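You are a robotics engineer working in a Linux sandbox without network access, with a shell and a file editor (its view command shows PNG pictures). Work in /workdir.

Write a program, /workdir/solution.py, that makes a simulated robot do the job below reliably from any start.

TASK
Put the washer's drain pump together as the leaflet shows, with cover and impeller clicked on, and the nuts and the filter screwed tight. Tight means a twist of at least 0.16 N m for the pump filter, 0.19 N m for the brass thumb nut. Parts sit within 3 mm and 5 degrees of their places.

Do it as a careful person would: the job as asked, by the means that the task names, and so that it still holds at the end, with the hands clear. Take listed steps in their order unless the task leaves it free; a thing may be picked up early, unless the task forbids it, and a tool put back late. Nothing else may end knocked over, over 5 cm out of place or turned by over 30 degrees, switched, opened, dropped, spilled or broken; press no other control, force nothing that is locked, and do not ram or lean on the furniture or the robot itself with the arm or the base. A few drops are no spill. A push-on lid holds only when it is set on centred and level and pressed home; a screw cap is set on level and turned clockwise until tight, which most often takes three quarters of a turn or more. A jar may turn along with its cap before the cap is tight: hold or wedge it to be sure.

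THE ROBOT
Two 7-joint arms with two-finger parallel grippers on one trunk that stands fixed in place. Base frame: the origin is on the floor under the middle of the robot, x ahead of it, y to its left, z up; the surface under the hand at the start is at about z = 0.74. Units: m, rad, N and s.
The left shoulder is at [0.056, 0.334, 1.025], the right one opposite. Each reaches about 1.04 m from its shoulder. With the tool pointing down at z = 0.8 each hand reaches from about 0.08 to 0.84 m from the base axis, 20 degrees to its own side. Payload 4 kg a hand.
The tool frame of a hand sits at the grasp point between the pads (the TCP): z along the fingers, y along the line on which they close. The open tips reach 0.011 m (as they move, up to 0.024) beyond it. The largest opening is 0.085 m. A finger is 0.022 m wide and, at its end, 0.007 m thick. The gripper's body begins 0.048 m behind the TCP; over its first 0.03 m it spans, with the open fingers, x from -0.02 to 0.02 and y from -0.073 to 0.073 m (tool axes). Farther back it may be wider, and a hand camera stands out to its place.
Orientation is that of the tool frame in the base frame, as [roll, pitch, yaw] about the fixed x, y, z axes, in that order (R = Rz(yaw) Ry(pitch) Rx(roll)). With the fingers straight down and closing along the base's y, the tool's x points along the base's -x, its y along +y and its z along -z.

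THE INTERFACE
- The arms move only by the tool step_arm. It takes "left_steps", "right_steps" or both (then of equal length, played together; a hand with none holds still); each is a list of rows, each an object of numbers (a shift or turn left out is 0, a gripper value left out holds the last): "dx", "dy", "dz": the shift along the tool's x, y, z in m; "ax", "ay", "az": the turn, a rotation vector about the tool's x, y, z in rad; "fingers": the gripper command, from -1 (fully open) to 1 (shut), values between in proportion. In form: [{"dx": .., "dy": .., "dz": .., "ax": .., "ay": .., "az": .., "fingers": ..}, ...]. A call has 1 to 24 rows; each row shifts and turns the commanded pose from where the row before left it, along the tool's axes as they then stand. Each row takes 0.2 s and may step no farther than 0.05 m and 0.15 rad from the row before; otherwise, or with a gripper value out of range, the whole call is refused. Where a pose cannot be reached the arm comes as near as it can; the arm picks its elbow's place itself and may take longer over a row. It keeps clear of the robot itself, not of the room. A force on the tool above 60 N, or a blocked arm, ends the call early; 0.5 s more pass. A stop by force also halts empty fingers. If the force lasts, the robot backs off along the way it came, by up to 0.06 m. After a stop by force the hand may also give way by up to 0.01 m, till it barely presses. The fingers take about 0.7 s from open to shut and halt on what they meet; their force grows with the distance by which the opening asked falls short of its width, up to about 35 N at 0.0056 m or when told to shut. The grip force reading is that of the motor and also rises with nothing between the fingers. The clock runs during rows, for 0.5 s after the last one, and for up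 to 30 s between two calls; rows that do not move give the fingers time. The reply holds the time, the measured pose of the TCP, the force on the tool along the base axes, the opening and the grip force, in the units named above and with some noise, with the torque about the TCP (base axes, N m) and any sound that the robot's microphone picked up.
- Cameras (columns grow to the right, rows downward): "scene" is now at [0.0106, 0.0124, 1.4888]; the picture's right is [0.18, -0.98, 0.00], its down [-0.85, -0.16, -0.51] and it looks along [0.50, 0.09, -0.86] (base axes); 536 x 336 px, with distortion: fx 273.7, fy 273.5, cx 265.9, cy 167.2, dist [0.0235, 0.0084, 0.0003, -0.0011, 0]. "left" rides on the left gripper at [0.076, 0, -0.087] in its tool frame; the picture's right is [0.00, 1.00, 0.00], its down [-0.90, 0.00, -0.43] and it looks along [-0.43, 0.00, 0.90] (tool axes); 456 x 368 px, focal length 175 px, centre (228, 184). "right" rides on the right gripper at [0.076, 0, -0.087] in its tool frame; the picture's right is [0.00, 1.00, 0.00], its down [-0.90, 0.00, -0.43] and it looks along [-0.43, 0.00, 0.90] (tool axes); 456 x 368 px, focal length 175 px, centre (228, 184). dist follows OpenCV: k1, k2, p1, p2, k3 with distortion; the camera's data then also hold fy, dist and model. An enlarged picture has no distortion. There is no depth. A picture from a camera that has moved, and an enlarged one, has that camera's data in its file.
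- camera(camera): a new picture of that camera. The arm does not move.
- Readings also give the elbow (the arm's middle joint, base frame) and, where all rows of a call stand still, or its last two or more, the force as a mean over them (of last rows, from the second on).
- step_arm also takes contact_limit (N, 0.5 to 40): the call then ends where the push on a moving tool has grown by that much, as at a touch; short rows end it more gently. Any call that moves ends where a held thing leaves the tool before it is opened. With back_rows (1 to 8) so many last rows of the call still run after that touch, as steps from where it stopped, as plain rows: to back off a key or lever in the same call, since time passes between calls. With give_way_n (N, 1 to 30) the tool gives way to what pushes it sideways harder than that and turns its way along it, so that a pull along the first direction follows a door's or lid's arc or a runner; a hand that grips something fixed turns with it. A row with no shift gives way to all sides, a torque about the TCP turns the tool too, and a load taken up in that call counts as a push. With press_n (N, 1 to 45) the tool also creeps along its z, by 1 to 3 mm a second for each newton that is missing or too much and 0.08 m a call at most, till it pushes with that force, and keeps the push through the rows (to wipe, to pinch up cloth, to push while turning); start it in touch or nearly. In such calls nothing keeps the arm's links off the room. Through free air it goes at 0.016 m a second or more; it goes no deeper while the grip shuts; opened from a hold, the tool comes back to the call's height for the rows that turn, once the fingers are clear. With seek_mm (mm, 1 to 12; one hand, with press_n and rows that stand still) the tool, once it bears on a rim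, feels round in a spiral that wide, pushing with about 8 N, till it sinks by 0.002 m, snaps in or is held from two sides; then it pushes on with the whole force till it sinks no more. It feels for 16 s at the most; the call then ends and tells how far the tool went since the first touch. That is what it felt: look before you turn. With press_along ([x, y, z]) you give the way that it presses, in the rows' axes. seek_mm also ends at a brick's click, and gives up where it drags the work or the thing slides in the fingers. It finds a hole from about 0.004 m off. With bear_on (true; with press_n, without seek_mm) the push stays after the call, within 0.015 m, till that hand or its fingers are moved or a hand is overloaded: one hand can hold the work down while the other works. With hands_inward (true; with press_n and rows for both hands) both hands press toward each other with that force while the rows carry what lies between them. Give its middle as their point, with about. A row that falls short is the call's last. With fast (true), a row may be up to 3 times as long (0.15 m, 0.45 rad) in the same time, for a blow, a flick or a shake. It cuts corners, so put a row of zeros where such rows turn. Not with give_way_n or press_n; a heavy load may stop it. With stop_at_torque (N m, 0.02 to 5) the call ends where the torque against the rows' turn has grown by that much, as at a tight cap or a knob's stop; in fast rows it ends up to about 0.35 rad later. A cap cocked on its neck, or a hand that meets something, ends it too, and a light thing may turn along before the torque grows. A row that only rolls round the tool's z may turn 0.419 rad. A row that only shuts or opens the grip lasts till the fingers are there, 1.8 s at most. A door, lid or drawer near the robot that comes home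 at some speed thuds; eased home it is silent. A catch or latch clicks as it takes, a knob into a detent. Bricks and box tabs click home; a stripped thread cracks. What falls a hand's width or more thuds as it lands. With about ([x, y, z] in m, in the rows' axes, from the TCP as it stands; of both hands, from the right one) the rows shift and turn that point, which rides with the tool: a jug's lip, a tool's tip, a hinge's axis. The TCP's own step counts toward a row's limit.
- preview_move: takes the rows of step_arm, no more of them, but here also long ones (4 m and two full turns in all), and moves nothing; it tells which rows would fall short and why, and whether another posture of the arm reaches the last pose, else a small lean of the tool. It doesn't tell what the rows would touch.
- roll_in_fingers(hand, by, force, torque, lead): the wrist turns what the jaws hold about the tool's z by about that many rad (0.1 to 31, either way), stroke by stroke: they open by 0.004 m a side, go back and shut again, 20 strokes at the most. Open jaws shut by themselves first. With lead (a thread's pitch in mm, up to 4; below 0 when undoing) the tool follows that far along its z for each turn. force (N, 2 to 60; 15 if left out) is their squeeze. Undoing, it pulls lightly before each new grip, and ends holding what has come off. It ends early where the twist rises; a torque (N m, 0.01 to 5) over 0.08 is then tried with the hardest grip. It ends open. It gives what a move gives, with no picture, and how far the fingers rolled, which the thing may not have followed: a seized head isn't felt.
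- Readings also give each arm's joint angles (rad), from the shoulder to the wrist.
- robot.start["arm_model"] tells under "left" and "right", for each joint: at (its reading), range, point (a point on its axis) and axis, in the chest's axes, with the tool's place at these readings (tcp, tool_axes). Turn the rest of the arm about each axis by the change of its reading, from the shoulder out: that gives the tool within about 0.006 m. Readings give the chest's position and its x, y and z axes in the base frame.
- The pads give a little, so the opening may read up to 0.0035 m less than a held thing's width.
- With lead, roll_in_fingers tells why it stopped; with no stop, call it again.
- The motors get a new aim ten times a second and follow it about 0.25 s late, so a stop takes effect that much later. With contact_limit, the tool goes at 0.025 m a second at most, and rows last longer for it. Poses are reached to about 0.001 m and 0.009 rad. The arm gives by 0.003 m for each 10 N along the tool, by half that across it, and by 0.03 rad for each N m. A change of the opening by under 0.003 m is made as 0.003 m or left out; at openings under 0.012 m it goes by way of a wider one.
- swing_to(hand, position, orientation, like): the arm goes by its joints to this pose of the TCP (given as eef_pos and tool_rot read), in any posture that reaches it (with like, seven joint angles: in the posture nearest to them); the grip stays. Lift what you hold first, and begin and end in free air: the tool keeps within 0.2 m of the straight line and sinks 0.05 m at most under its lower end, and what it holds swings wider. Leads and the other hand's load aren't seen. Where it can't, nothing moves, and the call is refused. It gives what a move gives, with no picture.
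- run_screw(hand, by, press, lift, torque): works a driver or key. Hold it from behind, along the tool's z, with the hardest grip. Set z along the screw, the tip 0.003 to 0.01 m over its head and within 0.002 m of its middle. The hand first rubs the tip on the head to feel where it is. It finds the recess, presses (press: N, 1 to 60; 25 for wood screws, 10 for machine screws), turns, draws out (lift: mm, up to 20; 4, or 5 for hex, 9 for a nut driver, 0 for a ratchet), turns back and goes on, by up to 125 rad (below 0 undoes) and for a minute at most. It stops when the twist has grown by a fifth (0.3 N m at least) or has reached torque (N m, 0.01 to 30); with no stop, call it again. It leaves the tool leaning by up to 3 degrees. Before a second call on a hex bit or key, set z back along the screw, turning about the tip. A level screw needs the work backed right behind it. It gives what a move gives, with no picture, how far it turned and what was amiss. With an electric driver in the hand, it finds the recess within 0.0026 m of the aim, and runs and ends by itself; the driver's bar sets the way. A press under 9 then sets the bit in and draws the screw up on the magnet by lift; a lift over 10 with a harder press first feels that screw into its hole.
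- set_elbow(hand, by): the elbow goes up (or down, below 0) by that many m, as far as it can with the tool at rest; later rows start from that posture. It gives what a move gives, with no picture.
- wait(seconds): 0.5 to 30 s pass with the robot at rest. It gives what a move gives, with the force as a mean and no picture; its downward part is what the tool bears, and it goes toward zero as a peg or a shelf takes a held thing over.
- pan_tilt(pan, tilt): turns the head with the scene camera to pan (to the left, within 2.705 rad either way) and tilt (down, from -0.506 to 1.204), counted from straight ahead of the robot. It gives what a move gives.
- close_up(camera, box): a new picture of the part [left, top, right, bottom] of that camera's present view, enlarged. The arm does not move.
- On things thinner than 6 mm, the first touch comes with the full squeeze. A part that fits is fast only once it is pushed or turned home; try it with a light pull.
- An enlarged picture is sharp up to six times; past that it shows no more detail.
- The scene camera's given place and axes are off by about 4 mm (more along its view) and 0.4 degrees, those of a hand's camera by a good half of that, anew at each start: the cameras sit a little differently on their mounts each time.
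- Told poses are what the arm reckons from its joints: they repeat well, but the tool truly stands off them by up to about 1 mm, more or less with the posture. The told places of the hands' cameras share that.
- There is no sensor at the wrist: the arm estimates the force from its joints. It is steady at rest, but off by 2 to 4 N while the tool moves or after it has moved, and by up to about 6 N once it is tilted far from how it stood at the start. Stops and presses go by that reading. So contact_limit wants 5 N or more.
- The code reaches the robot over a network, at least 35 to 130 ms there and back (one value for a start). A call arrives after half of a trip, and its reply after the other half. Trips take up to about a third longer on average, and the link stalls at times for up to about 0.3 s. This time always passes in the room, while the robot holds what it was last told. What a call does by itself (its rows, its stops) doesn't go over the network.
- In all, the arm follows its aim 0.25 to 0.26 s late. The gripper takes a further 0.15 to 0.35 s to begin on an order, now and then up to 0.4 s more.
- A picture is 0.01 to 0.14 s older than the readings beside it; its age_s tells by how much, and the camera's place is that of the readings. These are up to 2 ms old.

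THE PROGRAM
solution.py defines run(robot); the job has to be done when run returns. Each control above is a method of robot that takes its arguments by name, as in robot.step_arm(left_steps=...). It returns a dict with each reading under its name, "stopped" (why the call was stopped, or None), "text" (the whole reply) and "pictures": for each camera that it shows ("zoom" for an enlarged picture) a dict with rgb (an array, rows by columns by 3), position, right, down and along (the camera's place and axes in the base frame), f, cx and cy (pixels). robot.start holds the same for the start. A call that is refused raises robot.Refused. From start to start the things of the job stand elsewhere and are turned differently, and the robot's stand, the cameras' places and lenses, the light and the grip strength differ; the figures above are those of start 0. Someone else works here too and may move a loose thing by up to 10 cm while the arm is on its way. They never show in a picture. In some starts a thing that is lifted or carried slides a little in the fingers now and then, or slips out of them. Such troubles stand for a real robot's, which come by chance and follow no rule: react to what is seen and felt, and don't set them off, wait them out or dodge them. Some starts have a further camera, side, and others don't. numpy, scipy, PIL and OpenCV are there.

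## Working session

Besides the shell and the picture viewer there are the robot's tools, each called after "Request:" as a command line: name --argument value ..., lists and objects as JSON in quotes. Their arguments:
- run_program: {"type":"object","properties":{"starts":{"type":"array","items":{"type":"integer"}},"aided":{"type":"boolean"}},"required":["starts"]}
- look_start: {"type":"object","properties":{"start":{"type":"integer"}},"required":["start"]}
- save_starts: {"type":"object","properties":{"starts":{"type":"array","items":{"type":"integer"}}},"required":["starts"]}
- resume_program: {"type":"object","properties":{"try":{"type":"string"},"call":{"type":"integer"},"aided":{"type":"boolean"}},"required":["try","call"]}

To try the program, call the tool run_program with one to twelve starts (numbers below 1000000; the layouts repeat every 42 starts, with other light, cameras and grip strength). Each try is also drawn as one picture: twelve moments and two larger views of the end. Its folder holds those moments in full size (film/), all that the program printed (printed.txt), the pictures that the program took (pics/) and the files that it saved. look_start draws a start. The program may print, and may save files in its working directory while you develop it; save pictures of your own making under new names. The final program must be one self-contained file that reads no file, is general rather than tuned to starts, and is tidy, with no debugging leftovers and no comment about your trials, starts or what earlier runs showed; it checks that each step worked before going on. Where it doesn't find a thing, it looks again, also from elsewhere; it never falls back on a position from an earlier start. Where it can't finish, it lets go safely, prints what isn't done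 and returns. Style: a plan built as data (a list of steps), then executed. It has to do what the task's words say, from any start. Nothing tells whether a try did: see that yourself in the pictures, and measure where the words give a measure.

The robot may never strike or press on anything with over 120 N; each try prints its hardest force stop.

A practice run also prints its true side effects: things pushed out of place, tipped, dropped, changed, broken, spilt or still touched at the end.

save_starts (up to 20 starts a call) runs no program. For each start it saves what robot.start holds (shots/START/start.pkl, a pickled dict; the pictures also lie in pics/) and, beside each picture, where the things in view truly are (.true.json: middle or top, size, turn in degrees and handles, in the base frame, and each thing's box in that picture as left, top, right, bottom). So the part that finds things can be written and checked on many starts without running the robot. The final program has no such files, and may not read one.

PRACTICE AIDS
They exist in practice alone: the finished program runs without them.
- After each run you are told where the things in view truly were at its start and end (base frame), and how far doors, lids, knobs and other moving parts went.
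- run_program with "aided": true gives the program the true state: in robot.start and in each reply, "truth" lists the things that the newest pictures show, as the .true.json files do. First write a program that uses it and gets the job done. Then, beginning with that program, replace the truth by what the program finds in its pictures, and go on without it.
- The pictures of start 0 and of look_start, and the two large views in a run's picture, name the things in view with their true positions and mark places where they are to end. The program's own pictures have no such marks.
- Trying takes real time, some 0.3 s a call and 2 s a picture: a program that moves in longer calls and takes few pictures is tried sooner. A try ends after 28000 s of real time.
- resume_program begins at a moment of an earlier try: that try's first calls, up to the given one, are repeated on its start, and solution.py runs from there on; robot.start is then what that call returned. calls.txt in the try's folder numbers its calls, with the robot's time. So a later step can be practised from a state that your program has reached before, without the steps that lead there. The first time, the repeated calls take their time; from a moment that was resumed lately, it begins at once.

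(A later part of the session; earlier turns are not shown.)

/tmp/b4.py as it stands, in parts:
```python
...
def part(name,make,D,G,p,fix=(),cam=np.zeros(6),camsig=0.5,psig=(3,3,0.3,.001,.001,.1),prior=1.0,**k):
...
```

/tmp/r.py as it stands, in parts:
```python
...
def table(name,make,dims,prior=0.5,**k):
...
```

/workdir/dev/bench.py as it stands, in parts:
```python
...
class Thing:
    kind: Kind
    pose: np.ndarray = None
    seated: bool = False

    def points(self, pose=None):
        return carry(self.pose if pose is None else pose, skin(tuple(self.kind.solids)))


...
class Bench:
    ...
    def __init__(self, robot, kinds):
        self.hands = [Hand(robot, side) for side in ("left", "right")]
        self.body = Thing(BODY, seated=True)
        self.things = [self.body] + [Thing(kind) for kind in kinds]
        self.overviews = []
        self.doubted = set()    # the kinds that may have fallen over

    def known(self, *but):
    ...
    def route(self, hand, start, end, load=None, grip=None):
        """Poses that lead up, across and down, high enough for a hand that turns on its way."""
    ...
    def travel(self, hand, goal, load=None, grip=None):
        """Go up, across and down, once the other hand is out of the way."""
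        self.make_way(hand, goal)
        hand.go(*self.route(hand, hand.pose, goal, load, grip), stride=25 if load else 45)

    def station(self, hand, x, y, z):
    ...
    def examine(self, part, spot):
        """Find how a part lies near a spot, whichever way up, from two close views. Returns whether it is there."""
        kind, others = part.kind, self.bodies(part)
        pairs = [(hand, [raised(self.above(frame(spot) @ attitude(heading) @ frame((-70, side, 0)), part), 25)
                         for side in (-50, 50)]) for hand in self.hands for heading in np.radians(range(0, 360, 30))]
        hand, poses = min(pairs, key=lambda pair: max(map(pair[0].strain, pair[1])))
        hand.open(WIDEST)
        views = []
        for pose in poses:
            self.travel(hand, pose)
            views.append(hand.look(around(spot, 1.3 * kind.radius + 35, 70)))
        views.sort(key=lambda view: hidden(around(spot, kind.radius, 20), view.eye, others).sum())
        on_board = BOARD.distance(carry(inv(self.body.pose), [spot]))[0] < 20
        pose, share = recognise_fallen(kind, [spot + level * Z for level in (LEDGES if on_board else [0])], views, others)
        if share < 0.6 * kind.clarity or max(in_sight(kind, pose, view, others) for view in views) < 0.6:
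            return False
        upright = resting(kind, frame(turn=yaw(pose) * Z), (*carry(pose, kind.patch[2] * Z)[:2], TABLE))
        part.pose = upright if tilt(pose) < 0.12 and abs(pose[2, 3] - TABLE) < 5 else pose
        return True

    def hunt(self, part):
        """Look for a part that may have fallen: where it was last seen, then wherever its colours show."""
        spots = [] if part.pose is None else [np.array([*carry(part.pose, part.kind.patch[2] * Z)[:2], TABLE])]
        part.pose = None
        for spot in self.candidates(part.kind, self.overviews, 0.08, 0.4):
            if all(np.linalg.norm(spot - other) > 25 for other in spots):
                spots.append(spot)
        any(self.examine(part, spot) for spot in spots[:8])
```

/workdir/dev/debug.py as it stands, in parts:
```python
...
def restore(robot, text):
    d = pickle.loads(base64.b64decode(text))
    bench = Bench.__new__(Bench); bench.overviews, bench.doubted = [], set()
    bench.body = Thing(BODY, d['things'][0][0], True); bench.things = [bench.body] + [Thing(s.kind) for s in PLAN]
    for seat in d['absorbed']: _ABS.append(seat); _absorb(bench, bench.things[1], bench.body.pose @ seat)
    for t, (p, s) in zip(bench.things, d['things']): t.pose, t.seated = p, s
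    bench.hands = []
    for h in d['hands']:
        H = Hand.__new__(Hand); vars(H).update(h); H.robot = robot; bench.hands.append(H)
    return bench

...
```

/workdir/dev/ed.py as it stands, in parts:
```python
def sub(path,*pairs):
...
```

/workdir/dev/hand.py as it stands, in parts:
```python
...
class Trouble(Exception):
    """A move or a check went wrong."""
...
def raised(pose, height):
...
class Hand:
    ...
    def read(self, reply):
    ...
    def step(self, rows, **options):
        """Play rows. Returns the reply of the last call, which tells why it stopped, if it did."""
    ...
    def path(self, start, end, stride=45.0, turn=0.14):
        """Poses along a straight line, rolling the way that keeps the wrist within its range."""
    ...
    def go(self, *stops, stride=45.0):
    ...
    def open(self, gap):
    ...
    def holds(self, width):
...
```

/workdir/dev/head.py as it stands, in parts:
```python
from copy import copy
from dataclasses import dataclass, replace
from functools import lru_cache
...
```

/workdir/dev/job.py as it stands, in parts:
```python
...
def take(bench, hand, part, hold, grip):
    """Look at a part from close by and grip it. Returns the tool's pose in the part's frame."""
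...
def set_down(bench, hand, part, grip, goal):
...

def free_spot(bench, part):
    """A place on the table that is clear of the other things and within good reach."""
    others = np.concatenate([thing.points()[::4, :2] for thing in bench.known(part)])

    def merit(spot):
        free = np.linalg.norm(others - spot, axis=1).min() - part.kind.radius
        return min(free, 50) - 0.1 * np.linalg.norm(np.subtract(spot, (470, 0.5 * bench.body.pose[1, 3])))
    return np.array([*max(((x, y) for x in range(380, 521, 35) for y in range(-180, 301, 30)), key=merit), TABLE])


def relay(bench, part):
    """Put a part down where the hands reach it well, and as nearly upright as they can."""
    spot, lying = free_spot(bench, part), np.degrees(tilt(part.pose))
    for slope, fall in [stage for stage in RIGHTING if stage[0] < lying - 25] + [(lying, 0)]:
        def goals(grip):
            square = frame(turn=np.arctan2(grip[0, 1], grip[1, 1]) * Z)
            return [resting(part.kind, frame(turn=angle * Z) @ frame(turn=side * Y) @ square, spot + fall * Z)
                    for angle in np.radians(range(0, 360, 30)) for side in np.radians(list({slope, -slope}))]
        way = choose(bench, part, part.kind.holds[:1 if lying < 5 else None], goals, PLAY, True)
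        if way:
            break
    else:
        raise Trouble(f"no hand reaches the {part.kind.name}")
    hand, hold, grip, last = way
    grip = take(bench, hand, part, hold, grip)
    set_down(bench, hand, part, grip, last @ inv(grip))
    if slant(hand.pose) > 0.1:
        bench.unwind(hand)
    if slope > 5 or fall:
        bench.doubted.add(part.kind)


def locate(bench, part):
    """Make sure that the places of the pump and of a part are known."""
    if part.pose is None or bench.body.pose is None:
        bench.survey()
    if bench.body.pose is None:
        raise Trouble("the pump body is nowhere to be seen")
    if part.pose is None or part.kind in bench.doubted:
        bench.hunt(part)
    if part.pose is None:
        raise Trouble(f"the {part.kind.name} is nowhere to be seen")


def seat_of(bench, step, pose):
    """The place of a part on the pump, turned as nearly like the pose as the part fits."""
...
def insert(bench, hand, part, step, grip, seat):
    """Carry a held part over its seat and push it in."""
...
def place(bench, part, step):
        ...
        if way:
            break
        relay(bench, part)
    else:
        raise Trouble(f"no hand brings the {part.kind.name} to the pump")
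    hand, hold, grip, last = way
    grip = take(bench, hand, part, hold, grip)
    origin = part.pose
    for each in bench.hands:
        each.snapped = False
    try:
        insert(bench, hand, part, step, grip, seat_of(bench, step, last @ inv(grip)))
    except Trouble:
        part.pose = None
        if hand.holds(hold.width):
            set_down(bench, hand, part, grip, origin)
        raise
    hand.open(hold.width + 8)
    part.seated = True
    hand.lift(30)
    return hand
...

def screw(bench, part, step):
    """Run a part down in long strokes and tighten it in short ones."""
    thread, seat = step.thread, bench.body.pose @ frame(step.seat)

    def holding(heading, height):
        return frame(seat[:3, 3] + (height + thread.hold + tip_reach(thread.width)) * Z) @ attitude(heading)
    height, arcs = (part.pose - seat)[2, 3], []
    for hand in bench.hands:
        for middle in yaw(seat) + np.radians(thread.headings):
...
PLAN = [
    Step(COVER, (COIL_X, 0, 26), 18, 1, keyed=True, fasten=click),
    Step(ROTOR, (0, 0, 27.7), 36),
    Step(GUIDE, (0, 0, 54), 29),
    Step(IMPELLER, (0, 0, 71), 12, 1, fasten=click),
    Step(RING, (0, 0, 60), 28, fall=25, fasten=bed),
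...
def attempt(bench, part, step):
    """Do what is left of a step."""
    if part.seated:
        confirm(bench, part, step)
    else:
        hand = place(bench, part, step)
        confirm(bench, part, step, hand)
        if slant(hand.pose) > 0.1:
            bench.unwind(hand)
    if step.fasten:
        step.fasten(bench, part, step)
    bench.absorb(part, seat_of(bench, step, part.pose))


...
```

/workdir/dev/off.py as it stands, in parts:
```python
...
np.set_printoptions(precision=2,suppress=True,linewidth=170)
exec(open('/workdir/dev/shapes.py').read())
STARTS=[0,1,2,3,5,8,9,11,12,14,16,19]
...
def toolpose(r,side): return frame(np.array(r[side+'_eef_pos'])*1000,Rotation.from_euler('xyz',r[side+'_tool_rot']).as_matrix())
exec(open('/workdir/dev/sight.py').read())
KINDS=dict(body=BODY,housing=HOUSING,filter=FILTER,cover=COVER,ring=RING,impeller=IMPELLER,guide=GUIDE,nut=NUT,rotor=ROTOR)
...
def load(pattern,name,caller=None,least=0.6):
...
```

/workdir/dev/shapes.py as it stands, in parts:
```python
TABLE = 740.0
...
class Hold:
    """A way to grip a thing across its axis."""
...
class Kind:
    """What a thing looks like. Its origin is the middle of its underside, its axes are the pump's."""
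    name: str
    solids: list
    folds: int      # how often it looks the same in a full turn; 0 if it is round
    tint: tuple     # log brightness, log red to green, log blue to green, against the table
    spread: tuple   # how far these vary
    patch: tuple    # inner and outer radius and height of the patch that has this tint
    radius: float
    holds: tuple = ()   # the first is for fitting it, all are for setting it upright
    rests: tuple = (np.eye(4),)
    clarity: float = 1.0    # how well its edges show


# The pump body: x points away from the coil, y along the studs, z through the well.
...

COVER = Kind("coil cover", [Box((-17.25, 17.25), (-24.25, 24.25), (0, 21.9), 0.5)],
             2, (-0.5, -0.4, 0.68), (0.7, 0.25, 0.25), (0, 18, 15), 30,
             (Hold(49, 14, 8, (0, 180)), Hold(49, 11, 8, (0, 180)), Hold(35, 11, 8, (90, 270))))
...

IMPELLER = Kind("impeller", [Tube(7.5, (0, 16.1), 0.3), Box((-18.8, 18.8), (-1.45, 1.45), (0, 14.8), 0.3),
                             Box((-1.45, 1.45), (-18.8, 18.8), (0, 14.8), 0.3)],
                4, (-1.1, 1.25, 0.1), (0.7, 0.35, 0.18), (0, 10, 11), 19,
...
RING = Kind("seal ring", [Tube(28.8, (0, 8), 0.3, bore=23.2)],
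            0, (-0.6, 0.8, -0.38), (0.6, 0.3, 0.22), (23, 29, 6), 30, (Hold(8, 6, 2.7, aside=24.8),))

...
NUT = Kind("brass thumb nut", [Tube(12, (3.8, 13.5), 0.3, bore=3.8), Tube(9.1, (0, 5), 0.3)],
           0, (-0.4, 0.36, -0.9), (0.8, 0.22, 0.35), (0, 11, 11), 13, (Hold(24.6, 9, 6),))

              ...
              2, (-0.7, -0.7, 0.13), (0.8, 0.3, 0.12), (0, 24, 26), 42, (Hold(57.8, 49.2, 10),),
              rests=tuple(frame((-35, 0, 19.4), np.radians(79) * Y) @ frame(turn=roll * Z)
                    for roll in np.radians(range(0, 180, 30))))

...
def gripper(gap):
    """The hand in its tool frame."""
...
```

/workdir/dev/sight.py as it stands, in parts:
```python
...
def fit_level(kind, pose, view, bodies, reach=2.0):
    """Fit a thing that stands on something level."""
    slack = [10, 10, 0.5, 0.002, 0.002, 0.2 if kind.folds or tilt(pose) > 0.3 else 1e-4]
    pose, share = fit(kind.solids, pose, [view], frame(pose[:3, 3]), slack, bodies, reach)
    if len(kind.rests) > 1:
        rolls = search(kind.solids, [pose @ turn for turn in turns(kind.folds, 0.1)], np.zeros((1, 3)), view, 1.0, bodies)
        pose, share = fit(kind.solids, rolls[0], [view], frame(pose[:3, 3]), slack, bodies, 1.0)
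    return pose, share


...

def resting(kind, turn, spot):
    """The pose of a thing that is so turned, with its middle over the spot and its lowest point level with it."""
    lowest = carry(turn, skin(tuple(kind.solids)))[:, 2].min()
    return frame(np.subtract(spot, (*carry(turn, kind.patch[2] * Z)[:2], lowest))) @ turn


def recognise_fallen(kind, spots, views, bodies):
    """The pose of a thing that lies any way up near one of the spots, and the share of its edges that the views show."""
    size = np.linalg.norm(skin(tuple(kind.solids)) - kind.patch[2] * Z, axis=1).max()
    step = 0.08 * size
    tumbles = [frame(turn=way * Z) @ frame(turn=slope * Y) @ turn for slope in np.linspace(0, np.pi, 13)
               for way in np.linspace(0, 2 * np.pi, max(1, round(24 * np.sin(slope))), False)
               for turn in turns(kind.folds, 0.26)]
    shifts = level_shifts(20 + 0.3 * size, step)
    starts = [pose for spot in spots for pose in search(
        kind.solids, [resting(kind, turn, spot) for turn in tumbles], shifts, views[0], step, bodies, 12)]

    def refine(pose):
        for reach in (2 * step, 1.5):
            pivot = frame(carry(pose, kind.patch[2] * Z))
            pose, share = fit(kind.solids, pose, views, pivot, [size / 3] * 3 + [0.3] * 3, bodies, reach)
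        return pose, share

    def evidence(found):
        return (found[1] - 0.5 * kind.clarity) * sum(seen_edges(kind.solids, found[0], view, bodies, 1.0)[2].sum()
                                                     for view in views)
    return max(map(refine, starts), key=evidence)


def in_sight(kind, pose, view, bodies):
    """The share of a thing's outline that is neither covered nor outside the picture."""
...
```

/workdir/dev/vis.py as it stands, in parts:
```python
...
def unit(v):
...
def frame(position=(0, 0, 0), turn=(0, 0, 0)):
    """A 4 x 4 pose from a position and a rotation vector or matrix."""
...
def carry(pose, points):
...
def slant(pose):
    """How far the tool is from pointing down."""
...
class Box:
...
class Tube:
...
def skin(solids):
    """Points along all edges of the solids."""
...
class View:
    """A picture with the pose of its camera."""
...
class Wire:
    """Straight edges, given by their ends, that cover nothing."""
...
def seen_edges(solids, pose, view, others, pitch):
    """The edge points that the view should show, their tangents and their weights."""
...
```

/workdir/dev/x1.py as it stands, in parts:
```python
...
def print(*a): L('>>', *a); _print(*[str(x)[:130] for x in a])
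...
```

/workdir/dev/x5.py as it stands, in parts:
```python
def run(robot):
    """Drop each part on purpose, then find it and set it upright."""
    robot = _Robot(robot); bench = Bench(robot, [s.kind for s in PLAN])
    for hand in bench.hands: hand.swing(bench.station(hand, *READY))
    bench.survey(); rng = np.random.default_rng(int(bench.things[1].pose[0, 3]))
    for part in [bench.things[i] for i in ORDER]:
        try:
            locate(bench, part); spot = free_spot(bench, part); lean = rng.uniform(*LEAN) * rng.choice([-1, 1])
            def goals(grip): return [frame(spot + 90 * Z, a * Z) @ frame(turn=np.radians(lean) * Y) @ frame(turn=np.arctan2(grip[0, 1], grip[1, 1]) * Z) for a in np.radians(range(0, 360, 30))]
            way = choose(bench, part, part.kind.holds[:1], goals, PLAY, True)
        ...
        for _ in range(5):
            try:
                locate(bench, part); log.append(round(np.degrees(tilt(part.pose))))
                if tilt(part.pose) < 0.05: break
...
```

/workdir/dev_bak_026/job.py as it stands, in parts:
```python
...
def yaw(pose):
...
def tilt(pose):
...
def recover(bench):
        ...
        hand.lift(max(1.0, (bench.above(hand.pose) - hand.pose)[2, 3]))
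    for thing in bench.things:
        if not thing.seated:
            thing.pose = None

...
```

View /tmp/m.png

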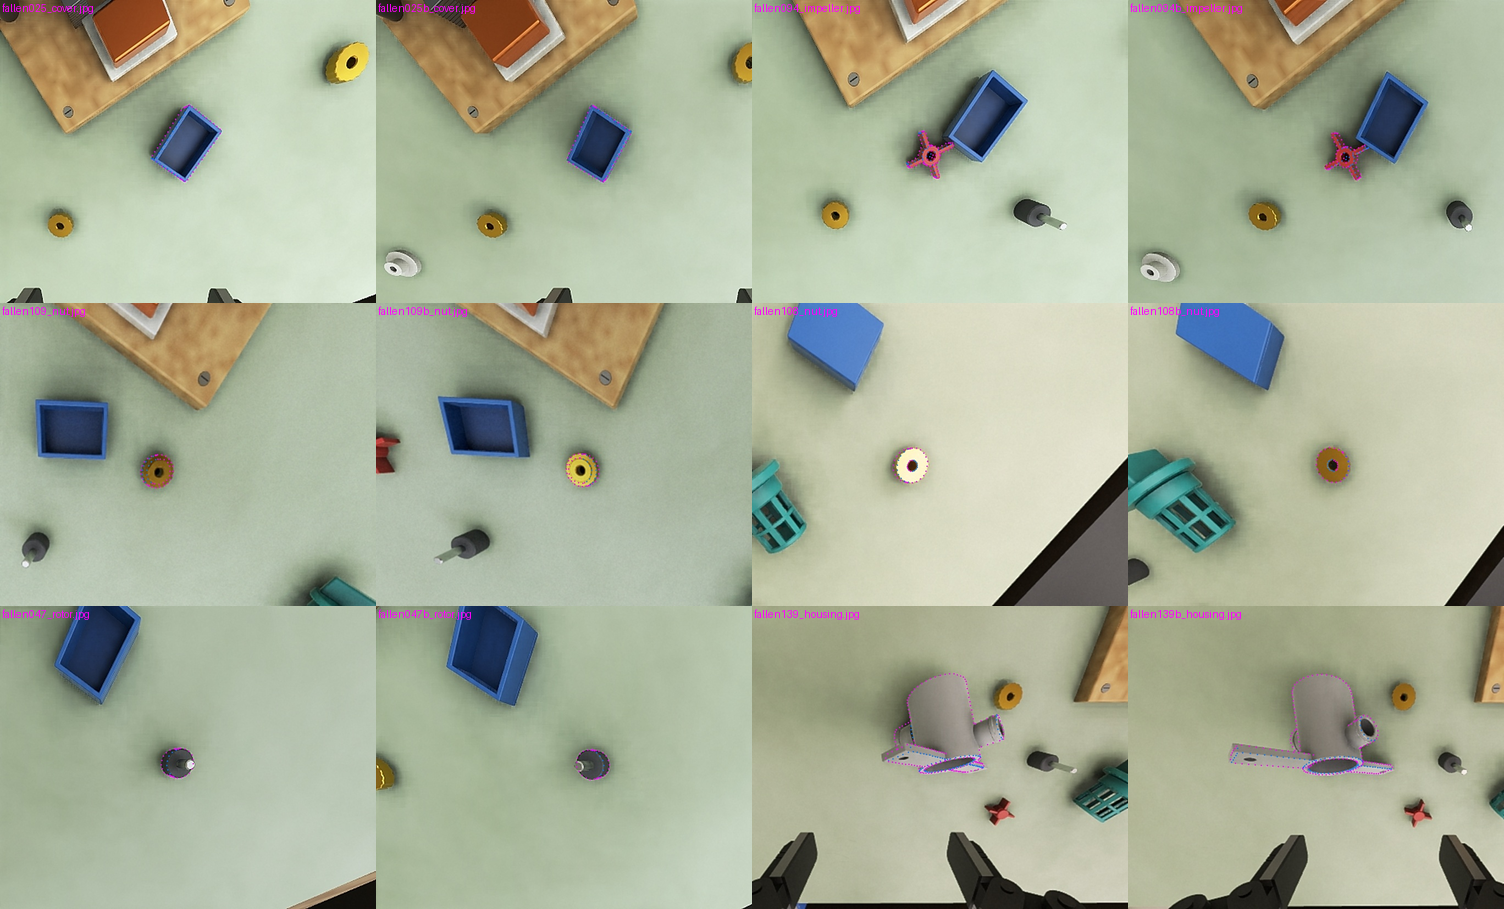

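```bash
cd /workdir/dev; cat off.py; cat ed.py; cat > /tmp/p1.py <<'EOF'
exec(open('/workdir/dev/ed.py').read())
sub('head.py', 'from copy import copy\n', 'from contextlib import contextmanager\nfrom copy import copy\n')
sub('shapes.py',
'''COVER = Kind("coil cover", [Box((-17.25, 17.25), (-24.25, 24.25), (0, 21.9), 0.5)],
             2,''',
'''RIM = [(14.3, 21.3, 0), (-14.3, 21.3, 0), (-14.3, -21.3, 0), (14.3, -21.3, 0)]
COVER = Kind("coil cover", [Box((-17.25, 17.25), (-24.25, 24.25), (0, 21.9), 0.5), Wire(*zip(RIM, np.roll(RIM, 1, 0)))],
             2,''',
'''[Tube(7.5, (0, 16.1), 0.3), Box((-18.8, 18.8), (-1.45, 1.45), (0, 14.8), 0.3),
                             Box((-1.45, 1.45), (-18.8, 18.8), (0, 14.8), 0.3)],''',
'''[Tube(7.5, (0, 16.1), 0.3), Box((-18.8, 18.8), (-1.45, 1.45), (0, 14.8), 0.3),
                             Box((-1.45, 1.45), (-18.8, 18.8), (0, 14.8), 0.3), Tube(3.2, (0, 0.05))],''',
'(Hold(24.6, 9, 6),))', '(Hold(24.6, 9, 6), Hold(24.6, 6, 5.5)))',
'''    clarity: float = 1.0    # how well its edges show
''', '''    clarity: float = 1.0    # how well its edges show
    reversible: bool = False    # whether it is the same either way up
''',
'(Hold(8, 6, 2.7, aside=24.8),))', '(Hold(8, 6, 2.7, aside=24.8),),\n            reversible=True)',
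'''              rests=tuple(frame((-35, 0, 19.4), np.radians(79) * Y) @ frame(turn=roll * Z)
                    for roll''', '''              rests=tuple(frame((-35, 0, 19.4), np.radians(79) * Y) @ frame(turn=roll * Z)
                          for roll''')
sub('sight.py',
'''    slack = [10, 10, 0.5, 0.002, 0.002, 0.2 if kind.folds or tilt(pose) > 0.3 else 1e-4]
''', '''    lean = 0.002 if abs(tilt(pose) - tilt(kind.rests[0])) < 0.03 else 0.03
    slack = [10, 10, 0.5, lean, lean, 0.2 if kind.folds or tilt(pose) > 0.3 else 1e-4]
''',
'''def resting(kind, turn, spot):
    """The pose of a thing that is so turned, with its middle over the spot and its lowest point level with it."""
    lowest = carry(turn, skin(tuple(kind.solids)))[:, 2].min()
    return frame(np.subtract(spot, (*carry(turn, kind.patch[2] * Z)[:2], lowest))) @ turn
''', '''def footing(kind, pose):
    """The point under the middle of a thing that is level with its lowest point."""
    return np.array([*carry(pose, kind.patch[2] * Z)[:2], carry(pose, skin(tuple(kind.solids)))[:, 2].min()])


def resting(kind, turn, spot):
    """The pose of a thing that is so turned and has its footing at the spot."""
    return frame(spot - footing(kind, turn)) @ turn


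def settled(kind, pose):
    """The pose, trued up where it is nearly upright, on its side or upside down, and nearly on the table."""
    lean = min((slope - tilt(pose) for slope in (0, tilt(kind.rests[0]) or np.pi / 2, np.pi)), key=abs)
    turn = frame(turn=lean * unit(np.cross(Z, pose[:3, 2]))) @ pose if abs(lean) < 0.2 else pose
    spot = footing(kind, pose)
    return resting(kind, turn, (*spot[:2], TABLE) if spot[2] < TABLE + 5 else spot)
''',
'''@ turn for slope in np.linspace(0, np.pi, 13)
''', '''@ turn
               for slope in np.radians(range(0, 90 if kind.reversible else 181, 15))
''',
'''    def evidence(found):
        return (found[1] - 0.5 * kind.clarity) * sum(seen_edges(kind.solids, found[0], view, bodies, 1.0)[2].sum()
                                                     for view in views)
''', '''    def evidence(found):
        pose, share = found
        if not -6 < footing(kind, pose)[2] - TABLE < spots[-1][2] - TABLE + 15:
            return -np.inf
        return (share - 0.5 * kind.clarity) * sum(seen_edges(kind.solids, pose, view, bodies, 1.0)[2].sum()
                                                  for view in views)
''')
sub('bench.py',
'''        upright = resting(kind, frame(turn=yaw(pose) * Z), (*carry(pose, kind.patch[2] * Z)[:2], TABLE))
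        part.pose = upright if tilt(pose) < 0.12 and abs(pose[2, 3] - TABLE) < 5 else pose
''', '''        part.pose = settled(kind, pose)
''',
'for side in (-50, 50)]', 'for side in (-75, 75)]',
'[np.array([*carry(part.pose, part.kind.patch[2] * Z)[:2], TABLE])]', '[np.array([*footing(part.kind, part.pose)[:2], TABLE])]',
'''        hand.go(*self.route(hand, hand.pose, goal, load, grip), stride=25 if load else 45)
''', '''        stops, stride = self.route(hand, hand.pose, goal, load, grip), 25 if load else 45
        if slant(hand.pose) > 0.1:
            hand.go(stops.pop(0), stride=stride)
        hand.go(*stops, stride=stride)
''')
sub('job.py',
'''def free_spot(bench, part):''', '''@contextmanager
def holding(bench, hand, part, hold, grip):
    """Take a part, and put it back if what is done with it goes wrong."""
    grip = take(bench, hand, part, hold, grip)
    origin = part.pose
    try:
        yield grip
    except Trouble:
        part.pose = None
        if hand.holds(hold.width):
            set_down(bench, hand, part, grip, origin)
        raise


def free_spot(bench, part):''',
'''    grip = take(bench, hand, part, hold, grip)
    set_down(bench, hand, part, grip, last @ inv(grip))
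''', '''    with holding(bench, hand, part, hold, grip) as grip:
        set_down(bench, hand, part, grip, last @ inv(grip))
''',
'''    grip = take(bench, hand, part, hold, grip)
    origin = part.pose
    for each in bench.hands:
        each.snapped = False
    try:
        insert(bench, hand, part, step, grip, seat_of(bench, step, last @ inv(grip)))
    except Trouble:
        part.pose = None
        if hand.holds(hold.width):
            set_down(bench, hand, part, grip, origin)
        raise
''', '''    for each in bench.hands:
        each.snapped = False
    with holding(bench, hand, part, hold, grip) as grip:
        insert(bench, hand, part, step, grip, seat_of(bench, step, last @ inv(grip)))
''')
s = open('/workdir/dev/job.py').read()
a, b = s.split('def screw(')
b = b.replace('def holding(', 'def astride(').replace('holding(', 'astride(')
open('/workdir/dev/job.py', 'w').write(a + 'def screw(' + b)
EOF
python3 /tmp/p1.py; ./build.sh debug.py x1.py
```

```text
import sys,pickle,json,glob,time
sys.path.insert(0,'/workdir/dev')
from meas import *
np.set_printoptions(precision=2,suppress=True,linewidth=170)
exec(open('/workdir/dev/shapes.py').read())
STARTS=[0,1,2,3,5,8,9,11,12,14,16,19]
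def survey(s): return pickle.load(open(f'/workdir/runs/008_start{s}/survey.pkl','rb'))
def truths(s):
    d={}
    for f in sorted(glob.glob(f'/workdir/shots/{s}/pics/*.true.json')):
        for t in json.load(open(f))['things']: d[(t['name'].split()[-1],tuple(t['centre']))]=t
    return [(k[0],t) for k,t in d.items()]
def toolpose(r,side): return frame(np.array(r[side+'_eef_pos'])*1000,Rotation.from_euler('xyz',r[side+'_tool_rot']).as_matrix())
exec(open('/workdir/dev/sight.py').read())
KINDS=dict(body=BODY,housing=HOUSING,filter=FILTER,cover=COVER,ring=RING,impeller=IMPELLER,guide=GUIDE,nut=NUT,rotor=ROTOR)
def calib(d,side):
    v=View(d['pic']); tool=toolpose(d['r'],side)
    g=np.arange(-7,7.1,0.7); sh=np.array([(a,b,c) for a in g for b in g for c in np.arange(-9,9.1,1.5)])@v.pose[:3,:3].T
    p=search(PADS,[tool],sh,v,0.8)
    p,share=fit(PADS,p,[v],v.pose,[3,3,4,.001,.001,.004],reach=1.0)
    return inv(v.told)@tool@inv(p)@v.told
def views(s):
    S=survey(s); out=[]
    for side in('left','right'):
        C=calib(S[side,0,2],side)
        for k in (1,0):
            for j in (0,1):
                d=S[side,k,j]; out.append(View(d['pic'],C,[(gripper(85),toolpose(d['r'],side))]))
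    return out
def load(pattern,name,caller=None,least=0.6):
    out=[]
    for f in sorted(glob.glob(pattern)):
        d=pickle.load(open(f,'rb'))
        if d['name']!=name or d['share']<least or (caller and caller not in d['caller']): continue
        c=d['cam']; pic=dict(position=c[:3,3]/1000,right=c[:3,0],down=c[:3,1],along=c[:3,2],f=d['f'],cx=d['centre'][0]+.5,cy=d['centre'][1]+.5,rgb=cv2.imdecode(d['png'],1))
        v=View(pic,covers=[(gripper(round(d['gap'])),d['tool'])]); v.known=[(KINDS[n].solids,p) for n,p in d['others']]; v.others=v.known+list(v.covers); v.d=d; v.file=f
        out.append(v)
    return out
def sub(path,*pairs):
    path='/workdir/dev/'+path
    s=open(path).read()
    for a,b in zip(pairs[::2],pairs[1::2]):
        assert s.count(a)==1,(path,a,s.count(a))
        s=s.replace(a,b)
    open(path,'w').write(s)
1581 ../solution.py
```

```bash
cd /workdir; cat > /tmp/t1.py <<'EOF'
import sys; sys.path.insert(0,'/workdir/dev')
from off import *
from multiprocessing import Pool
def one(f):
    d=pickle.load(open(f,'rb')); kind=KINDS[d['name']]; vs=[]
    for w in d['views']:
        c=w['cam']; pic=dict(position=c[:3,3]/1000,right=c[:3,0],down=c[:3,1],along=c[:3,2],f=w['f'],cx=w['centre'][0]+.5,cy=w['centre'][1]+.5,rgb=cv2.imdecode(w['png'],1))
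        vs.append(View(pic,covers=[(gripper(85),w['tool'])]))
    bodies=[(KINDS[n].solids,p) for n,p in d['others']]
    pose,share=recognise_fallen(kind,d['spots'],vs,bodies); s=settled(kind,pose)
    return f"{f[-32:]} share {share:.2f} (was {d['share']:.2f}) tilt {np.degrees(tilt(pose)):.0f} -> {np.degrees(tilt(s)):.0f} (was {np.degrees(tilt(d['pose'])):.0f}) foot {footing(kind,pose)[2]-740:.1f}"
fs=[f for f in sorted(glob.glob('/workdir/runs/028_start*/fallen*.pkl')) if pickle.load(open(f,'rb'))['name'] in sys.argv[1:]]
with Pool(4) as p:
    for l in p.imap(one,fs): print(l)
EOF
nproc; time python3 /tmp/t1.py cover rotor impeller nut
```

```text
2
r/runs/028_start10/fallen030.pkl share 0.80 (was 0.80) tilt 91 -> 90 (was 91) foot -0.0
r/runs/028_start10/fallen032.pkl share 0.83 (was 0.84) tilt 0 -> 0 (was 0) foot -1.3
r/runs/028_start10/fallen058.pkl share 0.87 (was 0.87) tilt 1 -> 0 (was 1) foot -0.8
r/runs/028_start10/fallen072.pkl share 0.82 (was 0.82) tilt 9 -> 0 (was 9) foot -0.3
r/runs/028_start10/fallen074.pkl share 0.87 (was 0.87) tilt 7 -> 0 (was 7) foot -1.6
r/runs/028_start11/fallen025.pkl share 0.96 (was 0.95) tilt 178 -> 180 (was 3) foot 0.6
r/runs/028_start11/fallen045.pkl share 0.80 (was 0.80) tilt 94 -> 90 (was 94) foot 0.7
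r/runs/028_start11/fallen047.pkl share 0.78 (was 0.97) tilt 5 -> 0 (was 180) foot -2.9
r/runs/028_start11/fallen049.pkl share 0.88 (was 0.88) tilt 88 -> 90 (was 88) foot 0.1
r/runs/028_start11/fallen070.pkl share 0.82 (was 0.82) tilt 86 -> 90 (was 86) foot -0.9
r/runs/028_start11/fallen072.pkl share 0.91 (was 0.91) tilt 0 -> 0 (was 0) foot 0.9
r/runs/028_start11/fallen094.pkl share 0.93 (was 0.88) tilt 178 -> 180 (was 178) foot 0.6
r/runs/028_start11/fallen096.pkl share 0.92 (was 0.93) tilt 89 -> 90 (was 89) foot 0.8
r/runs/028_start11/fallen098.pkl share 0.94 (was 0.94) tilt 1 -> 0 (was 1) foot 0.5
r/runs/028_start11/fallen109.pkl share 0.79 (was 0.79) tilt 177 -> 180 (was 177) foot -1.6
r/runs/028_start11/fallen119.pkl share 0.81 (was 0.81) tilt 178 -> 180 (was 178) foot -1.3
r/runs/028_start11/fallen129.pkl share 0.78 (was 0.78) tilt 178 -> 180 (was 178) foot -1.0
r/runs/028_start11/fallen139.pkl share 0.89 (was 0.89) tilt 178 -> 180 (was 178) foot -0.8
r/runs/028_start11/fallen149.pkl share 0.86 (was 0.86) tilt 178 -> 180 (was 178) foot -1.4
ir/runs/028_start9/fallen035.pkl share 0.90 (was 0.92) tilt 89 -> 90 (was 89) foot 1.3
ir/runs/028_start9/fallen037.pkl share 0.93 (was 0.93) tilt 3 -> 0 (was 3) foot -0.1
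ir/runs/028_start9/fallen059.pkl share 0.87 (was 0.87) tilt 92 -> 90 (was 92) foot 0.5
ir/runs/028_start9/fallen061.pkl share 0.83 (was 0.83) tilt 92 -> 90 (was 92) foot 0.9
ir/runs/028_start9/fallen063.pkl share 0.87 (was 0.87) tilt 0 -> 0 (was 0) foot 1.2
ir/runs/028_start9/fallen089.pkl share 0.95 (was 0.90) tilt 179 -> 180 (was 179) foot 2.2
ir/runs/028_start9/fallen091.pkl share 0.91 (was 0.90) tilt 90 -> 90 (was 90) foot 0.3
ir/runs/028_start9/fallen093.pkl share 0.92 (was 0.92) tilt 1 -> 0 (was 1) foot 0.4
ir/runs/028_start9/fallen108.pkl share 0.88 (was 0.88) tilt 8 -> 0 (was 8) foot -1.2
ir/runs/028_start9/fallen110.pkl share 0.81 (was 0.81) tilt 9 -> 0 (was 9) foot -0.4
ir/runs/028_start9/fallen112.pkl share 0.82 (was 0.82) tilt 9 -> 0 (was 9) foot -0.2
ir/runs/028_start9/fallen114.pkl share 0.86 (was 0.86) tilt 9 -> 0 (was 9) foot -0.6
ir/runs/028_start9/fallen116.pkl share 0.85 (was 0.85) tilt 9 -> 0 (was 9) foot -0.1
real	1m48.206s
user	3m23.878s
sys	0m9.003s
```

```bash
cd /workdir/dev; cat > /tmp/p2.py <<'EOF'
exec(open('/workdir/dev/ed.py').read())
sub('sight.py',
'''        pose, share = found
        if not -6 < footing(kind, pose)[2] - TABLE < spots[-1][2] - TABLE + 15:
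            return -np.inf
        return (share - 0.5 * kind.clarity) * sum(seen_edges(kind.solids, pose, view, bodies, 1.0)[2].sum()
                                                  for view in views)
    return max(map(refine, starts), key=evidence)
''', '''        edges = sum(seen_edges(kind.solids, found[0], view, bodies, 1.0)[2].sum() for view in views)
        return (found[1] - 0.5 * kind.clarity) * edges
    fits = [found for found in map(refine, starts) if TABLE - 6 < footing(kind, found[0])[2] < spots[-1][2] + 15]
    return max(fits, key=evidence, default=(starts[0], 0.0))
''')
sub('bench.py',
'''    seated: bool = False
''', '''    seated: bool = False
    doubted: bool = False   # whether it may have fallen over
''',
'''        self.doubted = set()    # the kinds that may have fallen over
''', '',
'''        part.pose = None
        for spot in self.candidates''', '''        part.pose, part.doubted = None, False
        for spot in self.candidates''',
'''        any(self.examine(part, spot) for spot in spots[:8])
''', '''        return any(self.examine(part, spot) for spot in spots[:8])
''')
sub('job.py',
'''    if slope > 5 or fall:
        bench.doubted.add(part.kind)
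''', '''    if lying > 5 and not bench.hunt(part):
        raise Trouble(f"the {part.kind.name} is not where it was put")
''',
'''def locate(bench, part):
    """Make sure that the places of the pump and of a part are known."""
''', '''def locate(bench, part, step):
    """Look for the pump and a part, as far as their places aren't known."""
''',
'''    if part.pose is None or part.kind in bench.doubted:
        bench.hunt(part)
    if part.pose is None:
        raise Trouble(f"the {part.kind.name} is nowhere to be seen")
''', '''    if (part.pose is None or part.doubted) and not bench.hunt(part):
        # What is nowhere else may have fallen into its place, which is looked at next.
        part.pose, part.seated = raised(bench.body.pose @ frame(step.seat), step.proud), True
''',
'''        locate(bench, part)
        way = choose''', '''        way = choose''',
'''    """Do what is left of a step."""
''', '''    """Do what is left of a step."""
    if not part.seated:
        locate(bench, part, step)
''',
'''            bench.doubted.add(part.kind)
''', '''            for thing in bench.things:
                thing.doubted |= thing.kind is part.kind
''')
sub('debug.py', "bench.overviews, bench.doubted = [], set()", "bench.overviews = []")
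sub('x5.py', "locate(bench, part); spot", "locate(bench, part, PLAN[0]); spot", "bench.doubted.add(part.kind)", "part.doubted = True",
    "locate(bench, part); log", "locate(bench, part, PLAN[0]); log")
EOF
python3 /tmp/p2.py; ./build.sh debug.py x1.py
```

```text
1580 ../solution.py
```

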